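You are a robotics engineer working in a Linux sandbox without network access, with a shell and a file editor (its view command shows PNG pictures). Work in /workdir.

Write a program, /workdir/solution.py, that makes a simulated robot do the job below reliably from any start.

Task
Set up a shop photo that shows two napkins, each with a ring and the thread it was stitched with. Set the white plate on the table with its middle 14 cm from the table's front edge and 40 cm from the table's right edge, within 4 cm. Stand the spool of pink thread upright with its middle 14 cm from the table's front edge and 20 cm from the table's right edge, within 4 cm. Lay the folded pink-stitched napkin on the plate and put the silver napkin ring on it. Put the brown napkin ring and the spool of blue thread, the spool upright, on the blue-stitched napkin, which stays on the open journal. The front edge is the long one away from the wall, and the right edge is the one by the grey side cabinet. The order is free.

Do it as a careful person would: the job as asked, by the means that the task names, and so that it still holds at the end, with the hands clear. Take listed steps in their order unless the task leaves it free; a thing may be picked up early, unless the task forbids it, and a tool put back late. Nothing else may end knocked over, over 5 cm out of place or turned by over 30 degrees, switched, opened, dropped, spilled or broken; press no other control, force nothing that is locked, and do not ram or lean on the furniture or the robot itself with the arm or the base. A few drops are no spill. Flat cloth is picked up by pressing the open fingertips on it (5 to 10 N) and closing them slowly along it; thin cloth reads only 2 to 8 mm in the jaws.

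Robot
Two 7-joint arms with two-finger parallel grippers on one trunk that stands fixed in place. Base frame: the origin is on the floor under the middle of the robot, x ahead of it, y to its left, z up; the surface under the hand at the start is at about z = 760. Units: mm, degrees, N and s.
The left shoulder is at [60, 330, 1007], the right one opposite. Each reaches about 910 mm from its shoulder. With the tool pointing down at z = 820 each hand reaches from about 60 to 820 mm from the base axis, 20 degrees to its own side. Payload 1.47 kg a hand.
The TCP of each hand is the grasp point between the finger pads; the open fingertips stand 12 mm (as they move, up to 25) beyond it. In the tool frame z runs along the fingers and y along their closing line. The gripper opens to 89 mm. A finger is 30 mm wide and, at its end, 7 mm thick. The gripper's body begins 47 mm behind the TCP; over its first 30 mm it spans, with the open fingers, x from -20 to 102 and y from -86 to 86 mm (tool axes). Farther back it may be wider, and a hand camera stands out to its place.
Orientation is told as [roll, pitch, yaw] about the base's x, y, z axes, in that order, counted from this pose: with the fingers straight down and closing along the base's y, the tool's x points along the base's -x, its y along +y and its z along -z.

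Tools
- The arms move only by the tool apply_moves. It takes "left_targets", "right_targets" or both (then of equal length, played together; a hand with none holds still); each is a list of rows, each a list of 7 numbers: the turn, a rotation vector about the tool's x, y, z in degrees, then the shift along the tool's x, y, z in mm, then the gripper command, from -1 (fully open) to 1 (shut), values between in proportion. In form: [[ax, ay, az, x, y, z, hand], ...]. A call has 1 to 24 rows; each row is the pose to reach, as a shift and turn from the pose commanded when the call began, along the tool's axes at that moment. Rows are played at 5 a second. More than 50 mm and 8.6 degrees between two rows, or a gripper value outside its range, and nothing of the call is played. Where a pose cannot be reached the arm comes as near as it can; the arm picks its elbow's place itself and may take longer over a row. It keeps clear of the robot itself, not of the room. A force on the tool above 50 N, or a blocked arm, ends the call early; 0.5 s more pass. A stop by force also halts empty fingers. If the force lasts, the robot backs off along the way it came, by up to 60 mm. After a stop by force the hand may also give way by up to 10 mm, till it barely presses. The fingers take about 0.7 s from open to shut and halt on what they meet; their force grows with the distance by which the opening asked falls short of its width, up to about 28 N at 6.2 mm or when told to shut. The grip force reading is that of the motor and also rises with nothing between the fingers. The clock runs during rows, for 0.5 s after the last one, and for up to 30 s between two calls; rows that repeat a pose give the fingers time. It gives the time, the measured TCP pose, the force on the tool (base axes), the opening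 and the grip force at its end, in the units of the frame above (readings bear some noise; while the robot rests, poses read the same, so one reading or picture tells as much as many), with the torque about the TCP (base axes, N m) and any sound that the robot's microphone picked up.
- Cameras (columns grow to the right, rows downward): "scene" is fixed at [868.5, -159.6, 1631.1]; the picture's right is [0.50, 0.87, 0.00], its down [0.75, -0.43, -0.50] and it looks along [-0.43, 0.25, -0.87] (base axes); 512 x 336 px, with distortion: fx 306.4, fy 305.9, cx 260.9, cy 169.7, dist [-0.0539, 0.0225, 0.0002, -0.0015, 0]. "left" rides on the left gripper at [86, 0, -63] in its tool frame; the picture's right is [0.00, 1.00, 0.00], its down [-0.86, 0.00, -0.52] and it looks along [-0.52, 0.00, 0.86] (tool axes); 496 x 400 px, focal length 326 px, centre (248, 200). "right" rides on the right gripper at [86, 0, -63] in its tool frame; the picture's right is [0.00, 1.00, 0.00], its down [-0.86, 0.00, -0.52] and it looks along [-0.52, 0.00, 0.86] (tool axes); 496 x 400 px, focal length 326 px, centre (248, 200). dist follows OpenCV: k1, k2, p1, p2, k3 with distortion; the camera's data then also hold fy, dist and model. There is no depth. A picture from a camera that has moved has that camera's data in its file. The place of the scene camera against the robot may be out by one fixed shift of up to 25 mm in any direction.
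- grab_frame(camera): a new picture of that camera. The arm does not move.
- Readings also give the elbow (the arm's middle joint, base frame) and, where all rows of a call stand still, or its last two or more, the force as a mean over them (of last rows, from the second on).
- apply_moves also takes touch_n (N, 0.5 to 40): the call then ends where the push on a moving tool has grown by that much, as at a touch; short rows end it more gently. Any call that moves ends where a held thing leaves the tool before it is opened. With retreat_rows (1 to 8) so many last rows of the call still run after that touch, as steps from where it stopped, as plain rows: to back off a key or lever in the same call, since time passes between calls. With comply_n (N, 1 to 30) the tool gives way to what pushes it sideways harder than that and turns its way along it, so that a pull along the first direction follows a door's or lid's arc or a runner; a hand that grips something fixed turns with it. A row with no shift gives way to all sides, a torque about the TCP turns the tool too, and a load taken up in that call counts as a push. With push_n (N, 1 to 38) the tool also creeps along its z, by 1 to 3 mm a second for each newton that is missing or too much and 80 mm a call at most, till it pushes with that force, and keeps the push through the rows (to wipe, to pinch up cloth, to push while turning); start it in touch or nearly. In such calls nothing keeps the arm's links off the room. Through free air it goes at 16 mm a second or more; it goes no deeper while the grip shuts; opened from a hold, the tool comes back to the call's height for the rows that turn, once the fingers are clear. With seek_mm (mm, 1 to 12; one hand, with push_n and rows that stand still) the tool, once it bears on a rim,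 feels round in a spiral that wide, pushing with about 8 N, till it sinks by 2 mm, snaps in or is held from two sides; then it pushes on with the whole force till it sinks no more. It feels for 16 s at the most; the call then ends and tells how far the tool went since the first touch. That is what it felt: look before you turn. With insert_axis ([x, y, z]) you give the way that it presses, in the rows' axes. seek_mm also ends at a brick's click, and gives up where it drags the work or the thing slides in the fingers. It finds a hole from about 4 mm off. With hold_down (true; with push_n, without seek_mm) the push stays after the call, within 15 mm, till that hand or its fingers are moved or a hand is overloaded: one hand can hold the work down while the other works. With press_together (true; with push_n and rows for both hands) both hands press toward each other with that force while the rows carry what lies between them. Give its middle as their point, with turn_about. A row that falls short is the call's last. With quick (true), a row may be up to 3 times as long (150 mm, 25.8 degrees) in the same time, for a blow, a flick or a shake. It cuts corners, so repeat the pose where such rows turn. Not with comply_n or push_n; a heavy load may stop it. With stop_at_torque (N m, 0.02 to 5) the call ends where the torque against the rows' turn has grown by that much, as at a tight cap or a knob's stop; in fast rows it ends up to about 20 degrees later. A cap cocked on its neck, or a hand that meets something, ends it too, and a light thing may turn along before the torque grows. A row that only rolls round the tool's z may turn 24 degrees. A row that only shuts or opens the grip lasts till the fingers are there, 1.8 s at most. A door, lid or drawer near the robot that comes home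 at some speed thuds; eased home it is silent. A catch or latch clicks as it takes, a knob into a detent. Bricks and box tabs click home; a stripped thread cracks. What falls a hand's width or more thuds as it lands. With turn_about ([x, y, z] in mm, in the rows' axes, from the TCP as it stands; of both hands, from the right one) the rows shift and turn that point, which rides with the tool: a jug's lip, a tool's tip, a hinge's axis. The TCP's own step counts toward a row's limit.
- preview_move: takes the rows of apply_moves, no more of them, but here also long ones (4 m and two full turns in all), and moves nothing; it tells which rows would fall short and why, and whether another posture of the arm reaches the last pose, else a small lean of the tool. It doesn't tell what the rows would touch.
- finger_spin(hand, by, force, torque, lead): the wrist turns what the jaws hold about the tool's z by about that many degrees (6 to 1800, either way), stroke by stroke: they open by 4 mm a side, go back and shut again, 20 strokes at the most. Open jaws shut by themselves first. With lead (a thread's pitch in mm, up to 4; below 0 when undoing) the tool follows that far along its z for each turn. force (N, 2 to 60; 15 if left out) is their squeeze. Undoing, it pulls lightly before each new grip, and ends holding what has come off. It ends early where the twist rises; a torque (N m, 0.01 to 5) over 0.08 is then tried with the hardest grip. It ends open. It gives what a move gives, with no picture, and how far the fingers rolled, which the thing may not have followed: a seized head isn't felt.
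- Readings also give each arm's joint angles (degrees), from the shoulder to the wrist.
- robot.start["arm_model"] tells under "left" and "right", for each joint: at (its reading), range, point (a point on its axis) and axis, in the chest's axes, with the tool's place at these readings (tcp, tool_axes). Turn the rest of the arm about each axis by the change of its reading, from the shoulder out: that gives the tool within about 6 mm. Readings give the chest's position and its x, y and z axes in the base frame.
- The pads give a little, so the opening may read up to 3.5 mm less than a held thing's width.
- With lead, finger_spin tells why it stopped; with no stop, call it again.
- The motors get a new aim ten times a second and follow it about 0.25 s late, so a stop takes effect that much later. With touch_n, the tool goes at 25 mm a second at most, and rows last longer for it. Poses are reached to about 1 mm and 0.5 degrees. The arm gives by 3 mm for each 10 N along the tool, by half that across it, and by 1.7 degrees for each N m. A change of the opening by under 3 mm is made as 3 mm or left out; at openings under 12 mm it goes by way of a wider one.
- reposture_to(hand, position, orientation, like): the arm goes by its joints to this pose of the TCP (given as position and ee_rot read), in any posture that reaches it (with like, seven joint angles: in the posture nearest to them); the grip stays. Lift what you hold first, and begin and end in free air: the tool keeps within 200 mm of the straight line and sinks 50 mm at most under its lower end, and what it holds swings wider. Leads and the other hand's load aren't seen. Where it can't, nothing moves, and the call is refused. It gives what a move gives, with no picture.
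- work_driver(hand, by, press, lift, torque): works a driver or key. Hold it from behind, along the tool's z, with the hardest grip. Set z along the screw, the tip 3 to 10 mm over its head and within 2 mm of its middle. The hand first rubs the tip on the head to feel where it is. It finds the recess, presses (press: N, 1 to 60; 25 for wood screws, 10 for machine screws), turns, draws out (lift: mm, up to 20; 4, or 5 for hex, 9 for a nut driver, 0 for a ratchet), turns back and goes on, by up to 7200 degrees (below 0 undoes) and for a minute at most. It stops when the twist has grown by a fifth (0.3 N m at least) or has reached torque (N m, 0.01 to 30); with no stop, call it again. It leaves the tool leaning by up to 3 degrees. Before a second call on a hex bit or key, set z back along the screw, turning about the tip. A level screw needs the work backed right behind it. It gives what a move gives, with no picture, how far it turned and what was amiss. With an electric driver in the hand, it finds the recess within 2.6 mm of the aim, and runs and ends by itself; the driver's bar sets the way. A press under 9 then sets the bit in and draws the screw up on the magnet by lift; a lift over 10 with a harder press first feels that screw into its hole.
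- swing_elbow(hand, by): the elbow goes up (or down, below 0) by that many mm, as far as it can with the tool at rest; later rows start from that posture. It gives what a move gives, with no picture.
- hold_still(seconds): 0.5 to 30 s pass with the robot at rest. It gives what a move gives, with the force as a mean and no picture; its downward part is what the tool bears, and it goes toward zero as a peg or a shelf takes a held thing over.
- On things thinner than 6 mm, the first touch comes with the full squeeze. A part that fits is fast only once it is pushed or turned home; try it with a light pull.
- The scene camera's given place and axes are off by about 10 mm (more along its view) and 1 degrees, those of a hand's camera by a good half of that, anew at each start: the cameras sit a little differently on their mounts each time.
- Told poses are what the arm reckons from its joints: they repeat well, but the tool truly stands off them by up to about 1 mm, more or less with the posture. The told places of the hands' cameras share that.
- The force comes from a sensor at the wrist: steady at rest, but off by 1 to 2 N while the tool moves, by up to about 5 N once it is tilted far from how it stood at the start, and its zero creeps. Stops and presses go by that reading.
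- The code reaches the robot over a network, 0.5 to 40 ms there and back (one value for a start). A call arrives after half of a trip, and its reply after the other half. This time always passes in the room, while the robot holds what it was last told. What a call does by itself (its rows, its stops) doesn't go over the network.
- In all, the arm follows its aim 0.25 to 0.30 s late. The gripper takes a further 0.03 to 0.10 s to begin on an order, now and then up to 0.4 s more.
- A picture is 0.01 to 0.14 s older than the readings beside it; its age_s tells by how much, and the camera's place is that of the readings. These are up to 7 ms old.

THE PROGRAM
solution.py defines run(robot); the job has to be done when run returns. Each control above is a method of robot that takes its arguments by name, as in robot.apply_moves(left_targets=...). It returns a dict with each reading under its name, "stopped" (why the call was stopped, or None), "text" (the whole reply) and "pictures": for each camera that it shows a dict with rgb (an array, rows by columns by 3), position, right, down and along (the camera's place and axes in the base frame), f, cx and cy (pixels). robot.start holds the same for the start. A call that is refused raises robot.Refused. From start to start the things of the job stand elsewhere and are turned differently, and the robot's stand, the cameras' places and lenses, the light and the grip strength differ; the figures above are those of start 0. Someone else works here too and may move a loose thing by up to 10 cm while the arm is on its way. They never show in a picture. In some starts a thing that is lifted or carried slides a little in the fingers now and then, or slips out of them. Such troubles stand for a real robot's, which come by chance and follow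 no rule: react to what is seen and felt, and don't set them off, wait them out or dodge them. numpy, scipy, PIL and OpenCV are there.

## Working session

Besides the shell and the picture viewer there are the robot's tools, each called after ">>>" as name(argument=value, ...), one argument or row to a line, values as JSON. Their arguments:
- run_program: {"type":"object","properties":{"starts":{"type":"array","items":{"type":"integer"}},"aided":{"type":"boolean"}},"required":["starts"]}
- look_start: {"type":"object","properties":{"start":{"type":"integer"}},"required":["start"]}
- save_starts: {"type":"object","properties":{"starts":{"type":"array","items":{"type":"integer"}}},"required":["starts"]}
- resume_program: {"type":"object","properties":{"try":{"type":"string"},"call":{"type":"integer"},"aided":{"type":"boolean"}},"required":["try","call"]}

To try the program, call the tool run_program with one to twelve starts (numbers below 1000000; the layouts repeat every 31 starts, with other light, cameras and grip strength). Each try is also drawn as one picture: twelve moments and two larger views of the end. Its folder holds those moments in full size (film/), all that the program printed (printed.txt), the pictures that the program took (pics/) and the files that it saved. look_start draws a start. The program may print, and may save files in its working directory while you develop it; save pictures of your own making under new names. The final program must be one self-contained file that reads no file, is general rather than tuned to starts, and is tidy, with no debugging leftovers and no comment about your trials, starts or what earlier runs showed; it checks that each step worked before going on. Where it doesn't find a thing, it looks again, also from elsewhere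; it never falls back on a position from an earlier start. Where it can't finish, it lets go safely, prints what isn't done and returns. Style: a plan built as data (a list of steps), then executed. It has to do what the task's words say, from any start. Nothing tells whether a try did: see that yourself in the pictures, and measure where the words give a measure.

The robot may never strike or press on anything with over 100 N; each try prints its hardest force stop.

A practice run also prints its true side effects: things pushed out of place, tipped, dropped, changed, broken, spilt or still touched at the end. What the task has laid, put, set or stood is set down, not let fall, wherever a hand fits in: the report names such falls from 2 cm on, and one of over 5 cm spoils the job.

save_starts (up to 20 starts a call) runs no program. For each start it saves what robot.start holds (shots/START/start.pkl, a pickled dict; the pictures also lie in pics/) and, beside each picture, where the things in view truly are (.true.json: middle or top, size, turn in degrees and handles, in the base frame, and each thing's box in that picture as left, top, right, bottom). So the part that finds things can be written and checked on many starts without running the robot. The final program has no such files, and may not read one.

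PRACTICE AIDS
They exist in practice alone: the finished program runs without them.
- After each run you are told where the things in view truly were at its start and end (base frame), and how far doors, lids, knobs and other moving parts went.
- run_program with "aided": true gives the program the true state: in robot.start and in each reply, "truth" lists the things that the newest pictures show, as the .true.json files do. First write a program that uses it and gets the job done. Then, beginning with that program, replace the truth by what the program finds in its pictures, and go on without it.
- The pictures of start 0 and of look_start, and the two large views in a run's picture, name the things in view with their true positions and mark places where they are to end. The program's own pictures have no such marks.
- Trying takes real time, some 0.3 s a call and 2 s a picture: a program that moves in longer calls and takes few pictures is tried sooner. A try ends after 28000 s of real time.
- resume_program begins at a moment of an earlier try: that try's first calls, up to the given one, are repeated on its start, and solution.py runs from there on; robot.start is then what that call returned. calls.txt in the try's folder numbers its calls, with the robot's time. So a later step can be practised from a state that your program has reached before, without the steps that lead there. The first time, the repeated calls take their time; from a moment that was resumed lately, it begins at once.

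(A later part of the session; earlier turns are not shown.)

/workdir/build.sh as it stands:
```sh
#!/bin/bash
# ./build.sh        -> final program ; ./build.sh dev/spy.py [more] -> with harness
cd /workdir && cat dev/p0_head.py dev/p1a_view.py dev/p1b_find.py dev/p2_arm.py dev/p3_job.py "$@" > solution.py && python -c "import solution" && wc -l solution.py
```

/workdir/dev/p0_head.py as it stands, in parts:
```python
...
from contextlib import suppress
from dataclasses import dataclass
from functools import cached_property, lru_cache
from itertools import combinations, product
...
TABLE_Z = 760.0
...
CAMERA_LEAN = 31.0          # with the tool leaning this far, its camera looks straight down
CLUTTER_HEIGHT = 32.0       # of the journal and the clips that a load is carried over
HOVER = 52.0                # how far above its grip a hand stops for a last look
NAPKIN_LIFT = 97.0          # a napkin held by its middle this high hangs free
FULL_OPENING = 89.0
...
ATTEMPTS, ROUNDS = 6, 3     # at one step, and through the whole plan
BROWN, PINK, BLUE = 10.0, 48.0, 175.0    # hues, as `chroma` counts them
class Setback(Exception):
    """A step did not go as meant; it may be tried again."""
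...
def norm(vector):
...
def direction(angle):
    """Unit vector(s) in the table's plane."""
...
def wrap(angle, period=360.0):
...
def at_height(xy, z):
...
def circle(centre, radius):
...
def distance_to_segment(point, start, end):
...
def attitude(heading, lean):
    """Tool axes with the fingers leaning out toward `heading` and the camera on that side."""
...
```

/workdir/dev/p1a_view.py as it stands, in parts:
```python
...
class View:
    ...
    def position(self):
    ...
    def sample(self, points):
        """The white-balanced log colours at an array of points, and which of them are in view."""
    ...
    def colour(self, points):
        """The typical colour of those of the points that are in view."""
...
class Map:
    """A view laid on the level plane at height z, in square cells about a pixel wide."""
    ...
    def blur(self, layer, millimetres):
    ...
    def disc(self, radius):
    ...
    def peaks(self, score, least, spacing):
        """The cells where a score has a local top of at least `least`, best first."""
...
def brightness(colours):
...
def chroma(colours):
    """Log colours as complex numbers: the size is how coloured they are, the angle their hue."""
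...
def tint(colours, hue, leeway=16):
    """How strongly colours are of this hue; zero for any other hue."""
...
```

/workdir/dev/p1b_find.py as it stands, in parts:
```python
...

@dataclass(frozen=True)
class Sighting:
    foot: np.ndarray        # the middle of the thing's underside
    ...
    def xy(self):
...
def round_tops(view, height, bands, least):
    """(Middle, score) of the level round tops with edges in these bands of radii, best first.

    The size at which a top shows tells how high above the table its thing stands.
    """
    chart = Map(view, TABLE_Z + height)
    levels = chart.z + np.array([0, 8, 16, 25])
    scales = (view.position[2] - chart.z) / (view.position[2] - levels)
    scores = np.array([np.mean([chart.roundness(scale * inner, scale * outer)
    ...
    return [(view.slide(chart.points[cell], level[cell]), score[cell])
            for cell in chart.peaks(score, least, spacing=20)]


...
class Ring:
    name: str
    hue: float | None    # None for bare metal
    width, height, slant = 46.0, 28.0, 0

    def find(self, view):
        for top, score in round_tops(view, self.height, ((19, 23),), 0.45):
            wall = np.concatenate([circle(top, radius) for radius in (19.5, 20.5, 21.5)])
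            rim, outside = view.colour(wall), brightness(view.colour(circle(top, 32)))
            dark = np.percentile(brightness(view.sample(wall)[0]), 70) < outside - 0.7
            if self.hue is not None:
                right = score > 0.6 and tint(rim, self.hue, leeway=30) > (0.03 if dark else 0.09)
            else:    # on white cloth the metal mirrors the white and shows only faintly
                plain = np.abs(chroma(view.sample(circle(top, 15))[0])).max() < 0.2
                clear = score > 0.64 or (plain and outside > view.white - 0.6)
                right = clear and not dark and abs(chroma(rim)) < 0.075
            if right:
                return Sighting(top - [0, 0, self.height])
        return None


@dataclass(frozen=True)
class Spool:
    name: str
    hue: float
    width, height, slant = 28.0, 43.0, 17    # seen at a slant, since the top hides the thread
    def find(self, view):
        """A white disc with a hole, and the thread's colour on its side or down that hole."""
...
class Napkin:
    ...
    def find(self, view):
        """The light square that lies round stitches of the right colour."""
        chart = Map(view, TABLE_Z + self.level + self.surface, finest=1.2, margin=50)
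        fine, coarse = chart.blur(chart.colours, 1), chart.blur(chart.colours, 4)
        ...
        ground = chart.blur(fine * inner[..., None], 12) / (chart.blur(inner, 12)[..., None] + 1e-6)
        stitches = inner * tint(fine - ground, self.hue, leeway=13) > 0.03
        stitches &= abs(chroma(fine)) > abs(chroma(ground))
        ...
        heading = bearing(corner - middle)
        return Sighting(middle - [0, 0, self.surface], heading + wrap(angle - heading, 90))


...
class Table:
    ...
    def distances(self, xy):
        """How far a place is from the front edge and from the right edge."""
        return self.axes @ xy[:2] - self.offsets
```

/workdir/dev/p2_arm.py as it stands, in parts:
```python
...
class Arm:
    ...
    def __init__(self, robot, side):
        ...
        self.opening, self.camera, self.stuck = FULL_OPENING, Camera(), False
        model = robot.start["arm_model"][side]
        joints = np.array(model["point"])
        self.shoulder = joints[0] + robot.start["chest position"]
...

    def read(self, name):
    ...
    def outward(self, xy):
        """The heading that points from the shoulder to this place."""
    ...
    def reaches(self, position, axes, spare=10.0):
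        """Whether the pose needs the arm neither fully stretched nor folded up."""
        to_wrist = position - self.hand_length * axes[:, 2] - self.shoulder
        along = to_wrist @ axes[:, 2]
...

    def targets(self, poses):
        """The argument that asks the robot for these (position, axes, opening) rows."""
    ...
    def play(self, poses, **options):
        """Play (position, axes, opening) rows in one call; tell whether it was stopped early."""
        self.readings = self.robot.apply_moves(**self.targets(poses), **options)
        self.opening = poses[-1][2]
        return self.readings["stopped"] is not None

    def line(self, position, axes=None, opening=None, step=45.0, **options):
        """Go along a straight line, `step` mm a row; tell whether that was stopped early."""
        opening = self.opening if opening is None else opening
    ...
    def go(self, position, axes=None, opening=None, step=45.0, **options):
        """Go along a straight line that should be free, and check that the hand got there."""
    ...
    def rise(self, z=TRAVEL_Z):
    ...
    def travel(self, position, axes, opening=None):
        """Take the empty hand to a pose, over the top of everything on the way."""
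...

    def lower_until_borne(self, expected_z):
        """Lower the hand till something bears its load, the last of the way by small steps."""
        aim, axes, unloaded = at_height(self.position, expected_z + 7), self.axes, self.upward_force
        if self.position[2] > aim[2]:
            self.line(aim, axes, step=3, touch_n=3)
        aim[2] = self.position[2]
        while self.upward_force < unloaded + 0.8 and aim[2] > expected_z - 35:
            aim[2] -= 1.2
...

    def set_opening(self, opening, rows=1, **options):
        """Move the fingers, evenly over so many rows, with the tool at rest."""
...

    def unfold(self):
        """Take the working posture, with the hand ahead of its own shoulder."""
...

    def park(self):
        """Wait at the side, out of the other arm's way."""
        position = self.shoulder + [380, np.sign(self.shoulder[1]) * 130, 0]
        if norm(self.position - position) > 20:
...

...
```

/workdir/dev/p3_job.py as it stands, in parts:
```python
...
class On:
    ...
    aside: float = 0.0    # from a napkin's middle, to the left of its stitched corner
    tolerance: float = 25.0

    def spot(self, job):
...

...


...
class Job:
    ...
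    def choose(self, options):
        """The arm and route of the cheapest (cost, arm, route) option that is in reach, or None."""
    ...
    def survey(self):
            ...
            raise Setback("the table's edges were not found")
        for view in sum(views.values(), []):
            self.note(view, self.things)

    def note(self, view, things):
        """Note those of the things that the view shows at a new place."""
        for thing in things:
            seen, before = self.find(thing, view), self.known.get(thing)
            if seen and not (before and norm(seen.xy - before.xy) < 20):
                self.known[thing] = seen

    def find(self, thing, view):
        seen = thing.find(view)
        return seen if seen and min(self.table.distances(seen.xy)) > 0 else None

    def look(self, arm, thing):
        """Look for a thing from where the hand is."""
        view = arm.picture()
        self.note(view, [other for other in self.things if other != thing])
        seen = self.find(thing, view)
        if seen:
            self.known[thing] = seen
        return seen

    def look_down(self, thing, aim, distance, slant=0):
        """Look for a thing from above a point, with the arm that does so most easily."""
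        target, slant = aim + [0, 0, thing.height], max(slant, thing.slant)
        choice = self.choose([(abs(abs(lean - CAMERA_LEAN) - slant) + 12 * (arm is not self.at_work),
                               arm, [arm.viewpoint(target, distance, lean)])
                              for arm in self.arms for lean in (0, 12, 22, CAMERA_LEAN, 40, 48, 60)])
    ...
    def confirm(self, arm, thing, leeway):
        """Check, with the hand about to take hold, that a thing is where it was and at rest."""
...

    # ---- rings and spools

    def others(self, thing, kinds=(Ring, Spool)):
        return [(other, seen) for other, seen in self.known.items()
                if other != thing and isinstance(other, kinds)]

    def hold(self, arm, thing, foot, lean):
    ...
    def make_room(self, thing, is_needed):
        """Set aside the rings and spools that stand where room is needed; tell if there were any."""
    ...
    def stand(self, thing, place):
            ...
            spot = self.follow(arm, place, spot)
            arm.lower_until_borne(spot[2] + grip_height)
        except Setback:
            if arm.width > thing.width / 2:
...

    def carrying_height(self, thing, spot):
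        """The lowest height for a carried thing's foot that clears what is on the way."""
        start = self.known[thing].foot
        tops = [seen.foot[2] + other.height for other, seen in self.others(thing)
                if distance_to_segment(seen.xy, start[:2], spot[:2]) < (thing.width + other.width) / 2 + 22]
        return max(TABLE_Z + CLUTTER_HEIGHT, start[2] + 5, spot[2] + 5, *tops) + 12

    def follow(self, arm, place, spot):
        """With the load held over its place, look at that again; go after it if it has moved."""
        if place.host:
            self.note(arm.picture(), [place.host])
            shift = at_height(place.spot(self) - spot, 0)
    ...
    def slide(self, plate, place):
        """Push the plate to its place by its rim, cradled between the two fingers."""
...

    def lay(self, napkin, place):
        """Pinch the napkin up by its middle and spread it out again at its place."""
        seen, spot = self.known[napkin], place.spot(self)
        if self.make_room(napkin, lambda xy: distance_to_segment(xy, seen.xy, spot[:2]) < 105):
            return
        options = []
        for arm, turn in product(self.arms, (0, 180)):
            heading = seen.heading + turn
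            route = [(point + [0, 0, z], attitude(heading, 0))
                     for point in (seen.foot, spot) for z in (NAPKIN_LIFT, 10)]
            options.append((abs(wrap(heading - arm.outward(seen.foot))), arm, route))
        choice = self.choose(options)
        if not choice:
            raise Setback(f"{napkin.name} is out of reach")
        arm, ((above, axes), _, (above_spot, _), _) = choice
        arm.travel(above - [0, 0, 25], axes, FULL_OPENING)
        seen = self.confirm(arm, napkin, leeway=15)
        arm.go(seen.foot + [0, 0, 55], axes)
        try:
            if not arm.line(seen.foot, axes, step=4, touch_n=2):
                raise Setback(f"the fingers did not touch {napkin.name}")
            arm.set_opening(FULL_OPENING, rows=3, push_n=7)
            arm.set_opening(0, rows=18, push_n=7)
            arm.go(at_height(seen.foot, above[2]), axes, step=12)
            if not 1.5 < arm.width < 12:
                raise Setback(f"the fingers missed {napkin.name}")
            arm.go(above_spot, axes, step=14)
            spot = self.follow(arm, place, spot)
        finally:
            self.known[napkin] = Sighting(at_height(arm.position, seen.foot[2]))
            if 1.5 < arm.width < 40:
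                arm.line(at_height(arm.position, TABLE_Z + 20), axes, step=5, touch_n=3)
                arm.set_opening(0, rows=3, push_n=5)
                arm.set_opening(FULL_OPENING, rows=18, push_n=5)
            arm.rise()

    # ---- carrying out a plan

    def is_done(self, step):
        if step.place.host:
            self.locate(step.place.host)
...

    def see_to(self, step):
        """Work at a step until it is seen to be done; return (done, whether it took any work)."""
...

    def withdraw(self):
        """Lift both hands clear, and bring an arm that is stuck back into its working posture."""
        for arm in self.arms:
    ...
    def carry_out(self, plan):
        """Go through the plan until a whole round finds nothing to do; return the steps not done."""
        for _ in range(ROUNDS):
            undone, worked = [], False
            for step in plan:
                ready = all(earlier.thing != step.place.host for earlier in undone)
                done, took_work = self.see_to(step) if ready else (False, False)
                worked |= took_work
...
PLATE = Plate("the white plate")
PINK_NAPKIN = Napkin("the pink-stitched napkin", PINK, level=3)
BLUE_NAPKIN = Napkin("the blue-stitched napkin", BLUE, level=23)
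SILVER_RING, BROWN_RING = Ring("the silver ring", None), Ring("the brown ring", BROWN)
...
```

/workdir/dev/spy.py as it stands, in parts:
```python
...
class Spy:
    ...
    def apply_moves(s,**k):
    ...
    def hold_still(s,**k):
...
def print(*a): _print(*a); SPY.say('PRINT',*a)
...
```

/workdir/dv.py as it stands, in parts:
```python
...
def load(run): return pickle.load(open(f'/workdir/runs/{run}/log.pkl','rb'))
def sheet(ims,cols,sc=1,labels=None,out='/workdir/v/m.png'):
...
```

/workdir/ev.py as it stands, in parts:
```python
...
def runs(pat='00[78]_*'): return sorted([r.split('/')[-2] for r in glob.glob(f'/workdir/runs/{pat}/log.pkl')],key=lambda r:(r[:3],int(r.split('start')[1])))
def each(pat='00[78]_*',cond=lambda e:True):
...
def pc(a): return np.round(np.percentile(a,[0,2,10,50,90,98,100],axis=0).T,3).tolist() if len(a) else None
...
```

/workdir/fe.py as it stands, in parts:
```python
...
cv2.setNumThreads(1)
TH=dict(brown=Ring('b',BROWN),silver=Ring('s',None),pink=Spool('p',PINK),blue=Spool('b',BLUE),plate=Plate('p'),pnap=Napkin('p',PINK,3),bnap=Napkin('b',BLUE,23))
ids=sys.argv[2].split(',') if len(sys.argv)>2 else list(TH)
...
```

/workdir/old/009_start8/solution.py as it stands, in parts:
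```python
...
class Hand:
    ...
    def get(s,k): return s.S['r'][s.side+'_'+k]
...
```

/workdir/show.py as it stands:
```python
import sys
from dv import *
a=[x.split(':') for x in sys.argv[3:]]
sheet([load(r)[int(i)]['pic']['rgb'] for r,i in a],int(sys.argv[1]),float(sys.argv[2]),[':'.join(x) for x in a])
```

View /workdir/v/m.png

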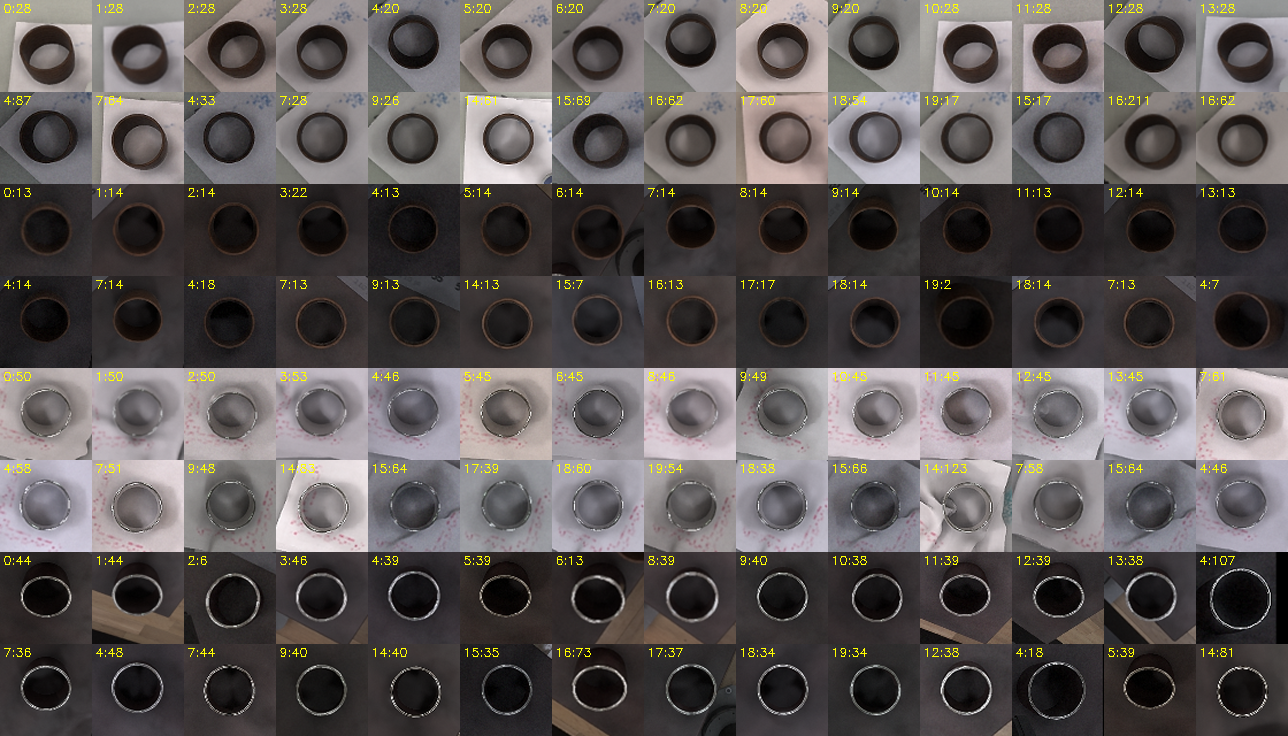

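```bash
cd /workdir && cat > t6.py <<'E'
from ev import *
from multiprocessing import Pool
cv2.setNumThreads(1)
B={'one':((19,23),),'two':((19.3,21),(22,23.7)),'wide':((19.5,23.7),)}
def job(r):
    out=[]
    for r,i,e,v in each(r,cond=lambda e:e['tag'].split()[0] not in ('down','shut','set','push','lift','over') and not e['tag'].startswith('follow')):
        if r=='013_start16' and i>70 and i%4: continue
        for b in B:
            T={}
            for k in ('brown','silver'):
                q=e['known'].get(k)
                if q: T[k]=at_height(q['centre'],q['foot_top_z'][1])
            got=set()
            for top,score in round_tops(v,28.0,B[b],0.4):
                lab=[k for k in T if norm(v.slide(top,T[k][2])-T[k])<7]; lab=lab[0] if lab else 'near' if any(norm(v.slide(top,T[k][2])-T[k])<40 for k in T) else 'other'
                got.add(lab)
                col,seen=v.sample(np.array([circle(top,x) for x in np.arange(10,36,0.5)]))
                out.append(dict(b=b,r=r,i=i,lab=lab,score=score,col=col,seen=seen,white=v.white,top=top,dz=top[2]-T[lab][2] if lab in T else 0,cloth=lab in T and T[lab][2]>793,h=v.position[2]-top[2],ob=norm((v.position-top)[:2])/(v.position[2]-top[2])))
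    return out
with Pool(2) as p: R=sum(p.map(job,runs('0*')),[])
pickle.dump(R,open('v/ringc.pkl','wb'))
for b in B:
    for lab,cloth in (('brown',0),('brown',1),('silver',0),('silver',1),('other',0),('near',0)):
        X=[x for x in R if x['b']==b and x['lab']==lab and x['cloth']==cloth and (lab in('other','near') or x['h']<240 and x['ob']<.7 and x['seen'][:30].all())]
        print(b,lab,cloth,len(X),'score',np.round(pc([x['score'] for x in X]),2),'dz',pc([x['dz'] for x in X]))
E
time python t6.py
```

```text
one brown 0 79 score [0.72 0.74 0.78 0.84 0.88 0.89 0.89] dz [0.0, 0.0, 0.0, 0.0, 0.0, 0.0, 0.0]
one brown 1 97 score [0.71 0.73 0.81 0.89 0.93 0.93 0.93] dz [-25.0, -25.0, -25.0, 0.0, 0.0, 2.0, 2.0]
one silver 0 70 score [0.81 0.81 0.83 0.88 0.91 0.92 0.93] dz [0.0, 0.0, 0.0, 0.0, 0.0, 0.0, 8.0]
one silver 1 50 score [0.47 0.49 0.54 0.65 0.75 0.76 0.76] dz [-10.0, -10.0, -1.7, 0.0, 8.0, 8.18, 17.0]
one other 0 381 score [0.4  0.4  0.4  0.43 0.5  0.55 0.75] dz [0.0, 0.0, 0.0, 0.0, 0.0, 0.0, 0.0]
one near 0 108 score [0.4  0.4  0.41 0.49 0.79 0.89 0.91] dz [0.0, 0.0, 0.0, 0.0, 0.0, 0.0, 0.0]
two brown 0 79 score [0.65 0.66 0.69 0.8  0.86 0.87 0.87] dz [0.0, 0.0, 0.0, 0.0, 0.0, 0.0, 0.0]
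two brown 1 99 score [0.69 0.7  0.78 0.85 0.93 0.96 0.97] dz [-25.0, -17.0, -17.0, 0.0, 0.0, 0.0, 0.0]
two silver 0 69 score [0.72 0.73 0.78 0.84 0.9  0.93 0.94] dz [0.0, 0.0, 0.0, 0.0, 0.0, 0.0, 0.0]
two silver 1 50 score [0.5  0.52 0.54 0.66 0.76 0.77 0.77] dz [-14.0, -10.08, -9.0, -8.0, -1.0, 8.18, 17.0]
two other 0 250 score [0.4  0.4  0.4  0.43 0.5  0.54 0.78] dz [0.0, 0.0, 0.0, 0.0, 0.0, 0.0, 0.0]
two near 0 63 score [0.4  0.41 0.42 0.57 0.73 0.77 0.77] dz [0.0, 0.0, 0.0, 0.0, 0.0, 0.0, 0.0]
wide brown 0 80 score [0.63 0.66 0.68 0.78 0.83 0.85 0.85] dz [0.0, 0.0, 0.0, 0.0, 0.0, 0.0, 0.0]
wide brown 1 99 score [0.7  0.72 0.81 0.88 0.93 0.94 0.94] dz [-25.0, -25.0, -9.0, -9.0, 0.0, 0.0, 0.0]
wide silver 0 70 score [0.73 0.73 0.76 0.82 0.88 0.9  0.9 ] dz [0.0, 0.0, 0.0, 0.0, 0.0, 0.0, 0.0]
wide silver 1 52 score [0.46 0.48 0.53 0.63 0.74 0.76 0.76] dz [-10.0, -10.0, -8.9, -8.0, 0.0, 8.0, 8.0]
wide other 0 301 score [0.4  0.4  0.4  0.43 0.5  0.55 0.85] dz [0.0, 0.0, 0.0, 0.0, 0.0, 0.0, 0.0]
wide near 0 83 score [0.4  0.4  0.41 0.5  0.75 0.81 0.82] dz [0.0, 0.0, 0.0, 0.0, 0.0, 0.0, 0.0]
real	6m10.035s
user	10m46.175s
sys	0m12.480s
```

```bash
cd /workdir && cat > t7.py <<'E'
from ev import *
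R=pickle.load(open('v/ringc.pkl','rb')); rad=np.arange(10,36,0.5)
def feats(x):
    c=x['col']; L=brightness(c); m=(rad>=18)&(rad<=26)
    outside=np.median(L[rad==33]); wall=c[m]; W=L[m]
    dark=outside-np.percentile(W.min(0),75)
    bright=np.median(W.max(0))-outside
    pick=(W.argmin(0) if dark>0.7 and dark>bright*2 else W.argmax(0))
    rim=np.median(wall[pick,np.arange(48)],axis=0)
    med=np.median(wall,axis=1); tn=tint(med,BROWN,30).max()
    return dict(score=x['score'],dark=dark,bright=bright,out=x['white']-outside,chroma=abs(chroma(rim)),tint=tint(rim,BROWN,30),tn=tn,plain=abs(chroma(c[rad==15])).max())
if __name__=='__main__':
  for b in ('two',):
    for lab,cloth in (('brown',0),('brown',1),('silver',0),('silver',1),('other',0),('near',0)):
        X=[feats(x) for x in R if x['b']==b and x['lab']==lab and x['cloth']==cloth and x['score']>.47]
        print(b,lab,cloth,len(X))
        for k in X[0]: print('    %-7s'%k,np.round(pc([x[k] for x in X]),2))
    for x in sorted([x for x in R if x['b']==b and x['lab']=='other'],key=lambda x:-x['score'])[:14]: print(x['r'],x['i'],x['top'].round(),{k:round(float(v),2) for k,v in feats(x).items()})
E
python t7.py
```

```text
two brown 0 209
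    score   [0.48 0.5  0.61 0.8  0.86 0.88 0.89]
    dark    [0.15 0.39 0.48 0.71 0.93 1.06 1.22]
    bright  [-0.04  0.04  0.1   0.21  0.33  0.45  0.73]
    out     [0.9  0.97 1.09 1.41 1.73 1.94 2.15]
    chroma  [0.17 0.18 0.2  0.27 0.47 0.55 0.68]
    tint    [0.17 0.18 0.2  0.27 0.47 0.55 0.68]
    tn      [0.21 0.24 0.26 0.35 0.48 0.55 0.62]
    plain   [0.07 0.11 0.15 0.44 0.55 0.66 0.81]
two brown 1 172
    score   [0.67 0.71 0.8  0.9  0.94 0.96 0.97]
    dark    [0.84 1.   1.25 1.34 1.52 1.6  1.7 ]
    bright  [-0.33 -0.21 -0.19 -0.14 -0.02  0.09  0.13]
    out     [0.08 0.09 0.11 0.16 0.3  0.45 0.84]
    chroma  [0.14 0.15 0.19 0.23 0.3  0.34 0.41]
    tint    [0.14 0.15 0.19 0.23 0.3  0.34 0.41]
    tn      [0.13 0.16 0.21 0.25 0.3  0.32 0.39]
    plain   [0.04 0.04 0.05 0.14 0.32 0.36 0.4 ]
two silver 0 203
    score   [0.47 0.48 0.61 0.83 0.9  0.94 0.95]
    dark    [0.1  0.48 0.59 0.98 1.36 1.67 1.92]
    bright  [0.71 0.83 0.92 1.1  1.43 1.6  1.74]
    out     [0.78 0.93 1.04 1.32 1.62 1.94 2.18]
    chroma  [0.   0.   0.01 0.02 0.03 0.04 0.07]
    tint    [0.   0.   0.   0.   0.01 0.03 0.04]
    tn      [0.   0.   0.   0.14 0.25 0.31 0.35]
    plain   [0.08 0.09 0.16 0.27 0.39 0.51 0.65]
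two silver 1 107
    score   [0.47 0.5  0.52 0.61 0.75 0.76 0.77]
    dark    [0.33 0.42 0.5  0.66 1.02 1.18 1.29]
    bright  [-0.12 -0.11 -0.1  -0.06 -0.    0.16  0.24]
    out     [0.   0.06 0.08 0.15 0.22 0.36 0.52]
    chroma  [0.01 0.01 0.02 0.04 0.06 0.08 0.09]
    tint    [0.   0.   0.   0.   0.06 0.08 0.09]
    tn      [0.   0.   0.   0.02 0.04 0.05 0.06]
    plain   [0.03 0.04 0.04 0.05 0.09 0.13 0.14]
two other 0 54
    score   [0.47 0.47 0.47 0.5  0.54 0.76 0.78]
    dark    [-0.3  -0.12 -0.08  0.07  1.13  1.64  1.69]
    bright  [-0.48 -0.42 -0.26  0.61  0.93  0.98  0.99]
    out     [0.37 0.39 0.99 1.36 1.81 1.9  1.91]
    chroma  [0.02 0.02 0.03 0.06 0.22 0.49 0.51]
    tint    [0.   0.   0.   0.   0.03 0.05 0.08]
    tn      [0.   0.   0.   0.   0.05 0.14 0.23]
    plain   [0.08 0.09 0.13 0.36 0.66 0.76 0.83]
two near 0 45
    score   [0.47 0.48 0.5  0.62 0.74 0.77 0.77]
    dark    [-0.73 -0.7  -0.53 -0.14  0.37  1.3   1.31]
    bright  [-0.19 -0.18 -0.12  1.02  1.48  1.6   1.62]
    out     [0.08 0.1  0.11 1.81 2.02 2.14 2.19]
    chroma  [0.01 0.01 0.02 0.03 0.04 0.22 0.22]
    tint    [0.   0.   0.   0.   0.   0.22 0.22]
    tn      [0.   0.   0.   0.16 0.23 0.26 0.26]
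    plain   [0.04 0.04 0.05 0.32 0.45 0.58 0.58]
013_start16 208 [827. 406. 813.] {'score': 0.78, 'dark': 1.32, 'bright': -0.05, 'out': 0.51, 'chroma': 0.26, 'tint': 0.0, 'tn': 0.0, 'plain': 0.35}
013_start16 160 [830. 404. 813.] {'score': 0.77, 'dark': 1.65, 'bright': -0.15, 'out': 0.37, 'chroma': 0.51, 'tint': 0.0, 'tn': 0.0, 'plain': 0.6}
013_start16 88 [829. 406. 813.] {'score': 0.74, 'dark': 1.69, 'bright': -0.11, 'out': 0.38, 'chroma': 0.5, 'tint': 0.0, 'tn': 0.0, 'plain': 0.65}
007_start1 21 [ 782. -260.  813.] {'score': 0.57, 'dark': -0.0, 'bright': -0.0, 'out': 1.9, 'chroma': 0.08, 'tint': 0.0, 'tn': 0.0, 'plain': 0.61}
013_start19 39 [ 518. -226.  813.] {'score': 0.56, 'dark': 0.16, 'bright': 0.27, 'out': 1.91, 'chroma': 0.09, 'tint': 0.0, 'tn': 0.0, 'plain': 0.44}
013_start16 184 [423.   8. 788.] {'score': 0.54, 'dark': -0.1, 'bright': 0.93, 'out': 1.4, 'chroma': 0.17, 'tint': 0.0, 'tn': 0.06, 'plain': 0.35}
013_start16 44 [1091.   79.  813.] {'score': 0.54, 'dark': -0.06, 'bright': 0.94, 'out': 1.38, 'chroma': 0.03, 'tint': 0.0, 'tn': 0.0, 'plain': 0.59}
013_start16 148 [423.   5. 788.] {'score': 0.54, 'dark': -0.05, 'bright': 0.92, 'out': 1.41, 'chroma': 0.27, 'tint': 0.0, 'tn': 0.0, 'plain': 0.35}
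013_start16 196 [422.   7. 788.] {'score': 0.54, 'dark': -0.08, 'bright': 0.95, 'out': 1.41, 'chroma': 0.23, 'tint': 0.0, 'tn': 0.0, 'plain': 0.33}
013_start16 136 [424.   7. 788.] {'score': 0.53, 'dark': -0.09, 'bright': 0.86, 'out': 1.4, 'chroma': 0.16, 'tint': 0.0, 'tn': 0.0, 'plain': 0.34}
013_start16 116 [423.   7. 788.] {'score': 0.53, 'dark': -0.06, 'bright': 0.93, 'out': 1.39, 'chroma': 0.18, 'tint': 0.0, 'tn': 0.0, 'plain': 0.35}
013_start16 176 [424.   8. 788.] {'score': 0.53, 'dark': -0.08, 'bright': 0.91, 'out': 1.41, 'chroma': 0.18, 'tint': 0.0, 'tn': 0.07, 'plain': 0.34}
013_start16 68 [1096.   67.  813.] {'score': 0.52, 'dark': 0.06, 'bright': 0.66, 'out': 1.3, 'chroma': 0.04, 'tint': 0.0, 'tn': 0.0, 'plain': 0.6}
013_start18 11 [ 526. -212.  788.] {'score': 0.52, 'dark': 0.29, 'bright': -0.32, 'out': 1.45, 'chroma': 0.09, 'tint': 0.0, 'tn': 0.0, 'plain': 0.12}
```

```bash
cd /workdir && cat > t8.py <<'E'
from t7 import *
from collections import Counter
def cls(x):
    c=x['col']; m=(rad>=18)&(rad<=26); wall=c[m]; outside=np.median(brightness(c[rad==33])); score=x['score']
    typical=np.median(wall,axis=1); glint=np.median(wall[brightness(wall).argmax(0),range(48)],axis=0)
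    shiny=brightness(glint)>outside+0.3 and abs(chroma(glint))<0.1
    hollow=np.median(brightness(wall).min(0))<outside-0.3
    if not hollow: return None
    if score>0.55 and not shiny and tint(typical,BROWN,30).max()>0.11: return 'brown'
    plain=abs(chroma(c[rad==15])).max()<0.2 and outside>x['white']-0.6
    x['mc']=abs(chroma(typical)).max()
    if (score>0.6 or plain) and (shiny or x['mc']<0.11): return 'silver'
X=[x for x in R if x['b']=='two' and x['score']>.47]
print(sorted(Counter((x['lab'],int(x['cloth']),str(cls(x))) for x in X).items()))
print(pc([x['mc'] for x in X if x['lab']=='silver' and x['cloth'] and 'mc' in x]))
for x in X:
    if x['lab'] in('near','other') and cls(x): print(x['lab'],cls(x),x['r'],x['i'],x['top'].round(),round(x['score'],2),round(x['ob'],2))
E
python t8.py; python show.py 4 0.62 013_start15:26 013_start15:37 013_start15:38 013_start15:40 013_start15:42 013_start15:44 013_start15:46 013_start15:47
```

```text
[(('brown', 0, 'None'), 10), (('brown', 0, 'brown'), 199), (('brown', 1, 'brown'), 172), (('near', 0, 'None'), 25), (('near', 0, 'brown'), 2), (('near', 0, 'silver'), 18), (('other', 0, 'None'), 54), (('silver', 0, 'None'), 19), (('silver', 0, 'silver'), 184), (('silver', 1, 'silver'), 107)]
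[0.022, 0.023, 0.031, 0.041, 0.052, 0.062, 0.109]
near silver 007_start1 50 [456. 135. 804.] 0.56 0.26
near silver 007_start2 59 [449. 179. 813.] 0.51 0.16
near silver 007_start3 62 [401. 141. 813.] 0.61 0.21
near silver 008_start4 55 [351. 241. 813.] 0.56 0.17
near silver 008_start6 54 [447. 137. 804.] 0.56 0.2
near silver 008_start8 55 [399. 191. 813.] 0.63 0.2
near silver 008_start9 58 [325. 227. 813.] 0.6 0.5
near silver 008_start10 54 [402. 190. 813.] 0.59 0.18
near silver 008_start13 54 [349. 188. 813.] 0.64 0.18
near silver 010_start7 38 [357. 251. 796.] 0.57 0.17
near silver 010_start7 57 [358. 248. 804.] 0.6 0.19
near silver 010_start7 58 [357. 248. 804.] 0.58 0.18
near silver 011_start4 52 [356. 264. 788.] 0.49 0.42
near silver 011_start4 56 [357. 265. 788.] 0.47 0.44
near silver 011_start7 23 [774. 172. 788.] 0.64 0.32
near silver 011_start7 25 [774. 173. 788.] 0.66 0.32
near silver 011_start9 44 [358. 152. 788.] 0.51 0.48
near silver 011_start9 45 [358. 149. 788.] 0.5 0.48
near brown 013_start15 52 [873. 120. 788.] 0.75 0.69
near brown 013_start16 156 [917. 191. 796.] 0.76 1.3
```

View /workdir/v/m.png

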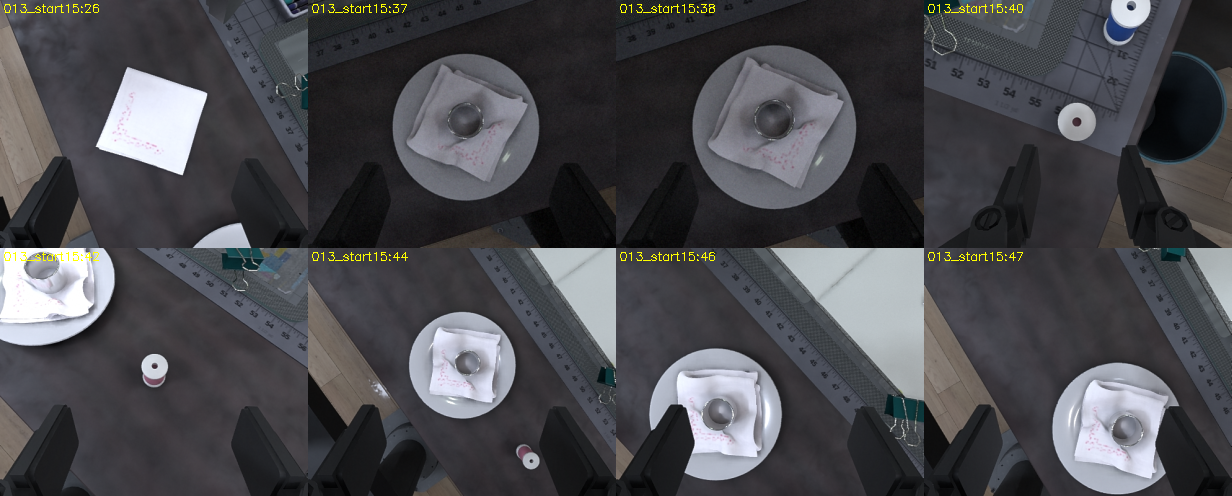

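```bash
cd /workdir && python - <<'E'
import re
f='dev/p1b_find.py'; s=open(f).read()
a=s.index("    def find(self, view):\n        for top, score in round_tops(view, self.height, ((19, 23),)"); b=s.index("@dataclass(frozen=True)\nclass Spool")
s=s[:a]+'''    def find(self, view):
        """A thin round wall with shade inside it, either of the right hue or of bare metal."""
        for top, score in round_tops(view, self.height, ((19.3, 21), (22, 23.7)), 0.47):
            wall = view.sample(np.array([circle(top, r) for r in np.arange(18, 26.5, 0.5)]))[0]
            light, outside = brightness(wall), brightness(view.colour(circle(top, 33)))
            typical = np.median(wall, axis=1)
            glint = np.median(wall[light.argmax(0), range(light.shape[1])], axis=0)
            shiny = brightness(glint) > outside + 0.3 and abs(chroma(glint)) < 0.1
            if self.hue is not None:
                right = score > 0.55 and not shiny and tint(typical, self.hue, 30).max() > 0.12
            else:    # on white cloth the metal mirrors the white and shows only faintly
                plain = abs(chroma(view.sample(circle(top, 15))[0])).max() < 0.2
                clear = score > 0.6 or (plain and outside > view.white - 0.6)
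                right = clear and (shiny or abs(chroma(typical)).max() < 0.12)
            if right and np.median(light.min(0)) < outside - 0.3:
                return Sighting(top - [0, 0, self.height])
        return None


'''+s[b:]
s=s.replace("chart.peaks(score, least, spacing=20)]","chart.peaks(score, least, spacing=1.35 * np.max(bands))]")
open(f,'w').write(s)
E
time python fe.py '01*' pnap,bnap
```

```text
== pnap full 192 missed 0 wrong 1 err [ 0.   0.4  0.9  2.   4.8  9.7 12. ] t 0.14
   off 013_start19 57 locate:pink vis 0.44 obl 1.06 err 26 [329. 185. 763.] 
   off 013_start18 42 locate:pink vis 0.94 obl 1.02 err 12 [456. 209. 763.] 
   heading 180.0 1 [('013_start15', 26, 90)]
== bnap full 190 missed 0 wrong 1 err [0.4 0.7 1.1 1.9 2.7 3.3 3.9] t 0.12
   off 013_start15 42 locate:pink vis 0.00 obl 2.21 err 433 [446. 200. 783.] 
   heading 345.0 0 []
real	2m11.444s
user	4m2.168s
sys	0m6.626s
```

```bash
cd /workdir && cat > t9.py <<'E'
from ev import *
ims=[]
def st(view,hue,level):
    chart = Map(view, TABLE_Z + level + 3, finest=1.2, margin=0)
    fine, coarse = chart.blur(chart.colours, 1), chart.blur(chart.colours, 4)
    cloth = chart.seen & (brightness(coarse) > view.white - 0.55) & (abs(chroma(coarse)) < 0.12)
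    inner = cv2.erode(cloth.astype(np.uint8), chart.disc(6))
    ground = chart.blur(fine * inner[..., None], 12) / (chart.blur(inner, 12)[..., None] + 1e-6)
    o=np.exp(chart.colours).clip(0,255)
    for h,c in ((PINK,(255,0,0)),(BLUE,(0,0,255))):
        s = inner * tint(fine - ground, h, leeway=13) > 0.03
        s &= abs(chroma(fine)) > abs(chroma(ground)); o[s]=c; print(h,s.sum()*chart.cell**2,end=' ')
    d=chroma(fine-ground)[(inner>0)&(abs(chroma(fine-ground))>0.04)]
    print(np.histogram(np.angle(d,deg=True)%360,np.arange(0,361,10))[0], view.camera.cast, np.median(chroma(ground)[inner>0]))
    idx=np.argwhere(inner); c=np.median(idx,0).astype(int); return o[max(0,c[0]-110):c[0]+110,max(0,c[1]-110):c[1]+110]
for r,i,e,v in each('013_start15'):
    if i in (26,27,28,42): ims.append(st(v,PINK,3))
sheet(ims,4,1.4)
E
python t9.py
```

```text
48.0 86.39999999999999 175.0 0.0 [ 0  0  0  0 15 20 84 40  1  0  0  0  0  0  0  0  0  0  0  0  0  0  0  0  0  0  0  0  0  0  0  0  0  0  0  0] [-0.03  0.    0.03] (0.0034584018014099205+0.015682839763808125j)
48.0 456.47999999999996 175.0 0.0 [  0   0   0   2 184  24   0   0   0   0   0   0   0   0   0   0   0   0   0   0   0   0   0   0   0   0   0   0   0   0   0   0   0   0   0   0] [-0.02 -0.01  0.03] (-0.009874838018708428+0.01576343229703988j)
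48.0 457.91999999999996 175.0 0.0 [  0   0   0   5 178  29   0   0   0   0   0   0   0   0   0   0   0   0   0   0   0   0   0   0   0   0   0   0   0   0   0   0   0   0   0   0] [-0.02 -0.01  0.03] (-0.010107657209882607+0.02199650553749285j)
48.0 41.76 175.0 542.88 [ 0  0  0  3  5  5  8 11  1  0  0  0  0  0 18 60 82 18  0  0  0  0  0  0  0  0  0  0  0  0  0  0  0  1  0  0] [-0.03  0.    0.03] (0.013289575685061061+0.012380687248807538j)
```

View /workdir/v/m.png

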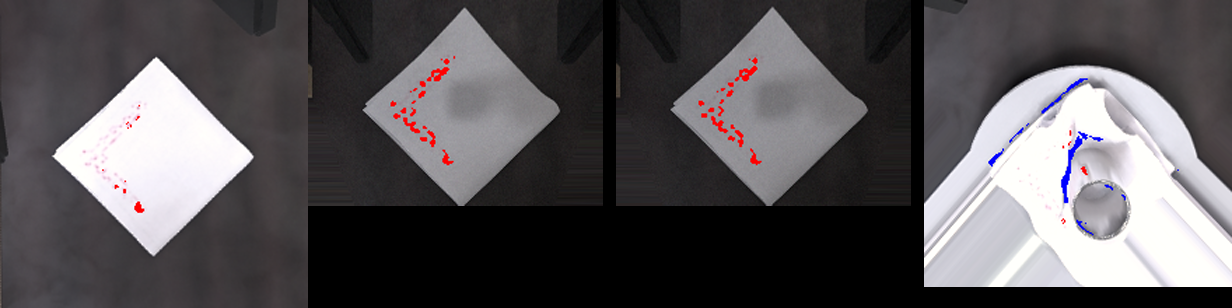

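```bash
cd /workdir && cp -r dev dev_bak1 && python - <<'E'
def sub(f,pairs):
    s=open(f).read()
    for a,b in pairs:
        assert s.count(a)==1,(f,a,s.count(a))
        s=s.replace(a,b)
    open(f,'w').write(s)
def block(f,start,end,new):
    s=open(f).read(); a=s.index(start); b=s.index(end,a); open(f,'w').write(s[:a]+new+s[b:])
open('ed.py','w').write('''def sub(f,pairs):
    s=open(f).read()
    for a,b in pairs:
        assert s.count(a)==1,(f,a,s.count(a))
        s=s.replace(a,b)
    open(f,'w').write(s)
def block(f,start,end,new):
    s=open(f).read(); a=s.index(start); b=s.index(end,a); open(f,'w').write(s[:a]+new+s[b:])
H,V,F,A,J=['dev/'+x+'.py' for x in ('p0_head','p1a_view','p1b_find','p2_arm','p3_job')]
''')
from ed import *
sub(H,[("CLUTTER_HEIGHT = 32.0       # of the journal and the clips that a load is carried over\n","BARE_STRIP = 240.0          # this far from the front edge, nothing covers the table\n"),
("NAPKIN_LIFT = 97.0  ","NAPKIN_LIFT = 115.0 "),
("import dataclass\n","import dataclass, replace\n")])
sub(F,[('''    hue: float
    level: float    # about how high above the table it lies
    width, height, surface, slant = 120.0, 6.0, 3.0, 0''','''    hue: float
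    leeway: float    # of the stitches' hue, which strong light bleaches and shifts
    level: float     # about how high above the table it lies
    width, height, surface, slant = 120.0, 3.0, 2.0, 0'''),
("TABLE_Z + self.level + self.surface","TABLE_Z + self.level + self.height"),
("self.hue, leeway=13)","self.hue, self.leeway)"),
("middle - [0, 0, self.surface]","middle - [0, 0, self.height]"),
('''        return self.axes @ xy[:2] - self.offsets
''','''        return self.axes @ xy[:2] - self.offsets

    def clutter(self, xy):
        """How high the things that are no part of the job stand round a place."""
        from_front, from_right = self.distances(xy)
        if from_front < BARE_STRIP + 10 or from_right < 115:
            return 7.0     # the mat and the glass on it
        return 46.0 if from_front < 420 else 26.0    # the clips' handles, or else the journal
''')])
sub(A,[('''        model = robot.start["arm_model"][side]
''','''        self.sign = 1 if side == "left" else -1
        model = robot.start["arm_model"][side]
'''),
('''        """Whether the pose needs the arm neither fully stretched nor folded up."""
''','''        """Whether the arm is neither stretched, folded up nor on its twin's side at this pose."""
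        if self.sign * position[1] < -300:
            return False
'''),
('''        self.readings = self.robot.apply_moves(**self.targets(poses), **options)
''','''        try:
            self.readings = self.robot.apply_moves(**self.targets(poses), **options)
        except self.robot.Refused:    # a call may be broken off half way
            self.readings = self.robot.hold_still(seconds=0.5)
            raise
'''),
('''    def lower_until_borne(self, expected_z):
        """Lower the hand till something bears its load, the last of the way by small steps."""''','''    def lower_until_borne(self, expected_z, beyond=35.0):
        """Lower the hand till something bears its load, but only so far beyond where that is due."""'''),
("self.line(aim, axes, step=3, touch_n=3)","self.line(aim, axes, step=3, touch_n=2.5)"),
("aim[2] > expected_z - 35:","aim[2] > expected_z - beyond:"),
("self.shoulder + [380, np.sign(self.shoulder[1]) * 130, 0]","self.shoulder + at_height(380 * direction(self.sign * 55), 0)"),
('''    def unfold(self):''','''    def stroke(self, opening, force):
        """Press the fingertips on the cloth below and move them slowly along it."""
        if not self.line(at_height(self.position, TABLE_Z + 5), step=4, touch_n=2.5):
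            raise Setback(f"the {self.side} hand touched no cloth")
        self.set_opening(self.opening, rows=3, push_n=force)
        self.set_opening(opening, rows=int(abs(opening - self.opening) / 5) + 1, push_n=force)

    def unfold(self):''')])
sub(J,[("    tolerance: float = 25.0\n","    tolerance: float = 30.0\n"),
('''        for view in sum(views.values(), []):
            self.note(view, self.things)
''','''        for thing in self.things:
            found = [seen for view in sum(views.values(), []) if (seen := self.find(thing, view))]
            if found:
                middle = np.median([seen.xy for seen in found], axis=0)
                self.known[thing] = min(found, key=lambda seen: norm(seen.xy - middle))
'''),
("PINK, level=3)","PINK + 12, leeway=25, level=3)"),("BLUE, level=23)","BLUE, leeway=13, level=23)"),
("            arm.lower_until_borne(spot[2] + grip_height)\n","""            # a ring that is pressed on cloth shoves it about, so it is left on the cloth's loft
            beyond = -4 if place.host and isinstance(thing, Ring) else 35
            arm.lower_until_borne(spot[2] + grip_height, beyond)
""")])
block(J,"    def note(self","    def look(self",'''    def note(self, view, things):
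        """Note those of the things that the view shows to have been moved a little."""
        for thing in things:
            seen, before = self.find(thing, view), self.known.get(thing)
            if seen and (not before or 20 < norm(seen.xy - before.xy) < 130):
                if all(norm(seen.xy - twin.xy) > 28 for _, twin in self.others(thing, type(thing))):
                    self.known[thing] = seen

    def others(self, thing, kinds=(Ring, Spool)):
        return [(other, seen) for other, seen in self.known.items()
                if other != thing and isinstance(other, kinds)]

    def find(self, thing, view):
        """Sight a thing on the table, and put it at the height of what it is known to stand on."""
        seen = thing.find(view)
        if not seen or min(self.table.distances(seen.xy)) < 0:
            return None
        bare = self.table.distances(seen.xy)[0] < BARE_STRIP
        ground = max((under.foot[2] + host.surface for host, under in self.others(thing, FLAT)
                      if host.width > thing.width and norm(under.xy - seen.xy) < 62),
                     default=TABLE_Z if bare else seen.foot[2])
        top = view.slide(seen.foot + [0, 0, thing.height], ground + thing.height)
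        return replace(seen, foot=at_height(top, ground))

''')
sub(J,[('''    # ---- rings and spools

    def others(self, thing, kinds=(Ring, Spool)):
        return [(other, seen) for other, seen in self.known.items()
                if other != thing and isinstance(other, kinds)]
''','''    # ---- rings and spools
'''),("self.others(thing, FLAT)","self.others(thing, (Plate, Napkin))"),
("max((under.foot[2] + host.surface for host, under in","max((under.foot[2] + host.surface\n                      for host, under in")])
block(J,"    def carrying_height","    def follow",'''    def carrying_height(self, thing, spot):
        """The lowest height for a carried thing's foot that clears what is on the way."""
        start = self.known[thing].foot
        tops = [TABLE_Z + self.table.clutter(point) for point in np.linspace(start, spot, 30)]
        for other, seen in self.others(thing, object):
            room = distance_to_segment(seen.xy, start[:2], spot[:2]) - other.width / 2
            if room < thing.width / 2 + 22:
                tops.append(seen.foot[2] + other.height)
        return max(start[2] + 5, spot[2] + 5, *tops) + 14

''')
block(J,"    def lay(self","    # ---- carrying out",'''    def lay(self, napkin, place):
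        """Pinch the napkin up so that it stays folded, drape it at its place and smooth it."""
        seen, spot = self.known[napkin], place.spot(self)
        if self.make_room(napkin, lambda xy: distance_to_segment(xy, seen.xy, spot[:2]) < 105):
            return
        options, high = [], TABLE_Z + NAPKIN_LIFT
        for arm, turn in product(self.arms, (-90, 90)):
            heading, ends = seen.heading + turn, (seen.foot, spot)
            route = [(at_height(end, z), attitude(heading, 0))
                     for end in ends for z in (high, TABLE_Z + 10)]
            reach = max(norm((end - arm.shoulder)[:2]) for end in ends)
            options.append((abs(wrap(heading - arm.outward(spot))) + reach / 2, arm, route))
        choice = self.choose(options)
        if not choice:
            raise Setback(f"{napkin.name} is out of reach")
        arm, ((_, axes), *_) = choice
        arm.travel(seen.foot + [0, 0, 72], axes, FULL_OPENING)
        seen = self.confirm(arm, napkin, leeway=15)
        loose = at_height(direction(seen.heading), 0)    # the layers end at the stitched corner
        arm.go(seen.foot + 13 * loose + [0, 0, 50], axes)
        try:
            arm.stroke(0, force=7)
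            arm.go(at_height(arm.position, high), axes, step=8)
            if not 1.5 < arm.width < 12:
                raise Setback(f"the fingers missed {napkin.name}")
            arm.go(at_height(spot - 31 * loose, high), axes, step=14)
            spot = self.follow(arm, place, spot)
            arm.go(spot - 31 * loose + [0, 0, 92], axes, step=5)
            arm.go(spot + 5 * loose + [0, 0, 50], axes, step=4)
        finally:
            self.known[napkin] = replace(seen, foot=at_height(arm.position, spot[2]))
            if 1.5 < arm.width < FULL_OPENING - 10:
                arm.opening = max(arm.width - 8, 0)
                arm.stroke(FULL_OPENING, force=5)
        arm.rise(spot[2] + 60)
        arm.go(spot + [0, 0, 50], axes, FULL_OPENING / 2, step=5)
        arm.stroke(FULL_OPENING, force=5)
        arm.rise()

''')
block(J,"    def see_to","    def withdraw",'''    def see_to(self, step, attempts):
        """Work at a step until it is seen to be done; return (done, whether it took any work)."""
        for attempt in range(attempts + 1):
            try:
                if self.is_done(step):
                    return True, attempt > 0
                if attempt < attempts:
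                    step.skill(self, step.thing, step.place)
            except (Setback, self.robot.Refused) as trouble:
                print(f"Setback with {step.thing.name}: {trouble}")
                self.withdraw()
                if isinstance(trouble, Lost):
                    break
        return False, True

''')
sub(J,[("        for _ in range(ROUNDS):\n","        for attempts in [ATTEMPTS] * ROUNDS + [0]:    # the last round only looks\n"),("self.see_to(step) if","self.see_to(step, attempts) if"),
('''        """Lift both hands clear, and bring''','''        """Lift both hands clear, and bring''')])
E
sed -i "s/Napkin('p',PINK,3),bnap=Napkin('b',BLUE,23)/Napkin('p',PINK+12,25,3),bnap=Napkin('b',BLUE,13,23)/" fe.py; ./build.sh dev/spy.py && time python fe.py '0*' brown,silver,pnap 5
```

```text
1141 solution.py
== brown full 378 missed 2 wrong 0 err [ 0.1  0.2  0.4  1.2  3.9  6.6 12.9] t 0.25
   level err near [-25.0, -17.0, -9.0, 0.0, 1.0, 1.0, 1.0]
   miss 013_start16 181 locate:silver obl 0.18 h 323 
   miss 013_start16 119 locate:silver obl 0.26 h 322 
   off 013_start16 206 locate:pink vis 1.00 obl 0.77 err 13 [939. 187. 768.] 
   off 013_start16 160 locate:pink vis 1.00 obl 0.77 err 13 [939. 187. 768.] 
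   off 013_start16 203 locate:pink vis 1.00 obl 0.74 err 13 [939. 197. 768.] 
   off 013_start16 157 locate:pink vis 1.00 obl 0.74 err 13 [939. 197. 768.] 
== silver full 268 missed 0 wrong 2 err [ 0.1  0.4  0.7  1.6  3.5 11.3 21.5] t 0.00
   level err near [-10.0, -9.0, -8.0, 0.0, 0.0, 8.0, 17.0]
   off 013_start16 119 locate:silver vis 0.00 obl 1.74 err 680 [926. 192. 760.] 
   off 013_start16 181 locate:silver vis 0.00 obl 1.82 err 680 [926. 192. 760.] 
   off 008_start9 58 final vis 1.00 obl 0.54 err 22 [325. 227. 785.] 
   off 008_start10 54 final vis 1.00 obl 0.21 err 13 [402. 190. 785.] 
== pnap full 269 missed 0 wrong 1 err [ 0.   0.3  0.8  2.1  4.7  7.2 12. ] t 0.13
   off 013_start19 57 locate:pink vis 0.44 obl 1.06 err 26 [329. 185. 763.] 
   off 013_start18 42 locate:pink vis 0.94 obl 1.02 err 12 [456. 209. 763.] 
   heading 180.0 0 []
real	5m22.191s
user	8m55.067s
sys	0m13.377s
```

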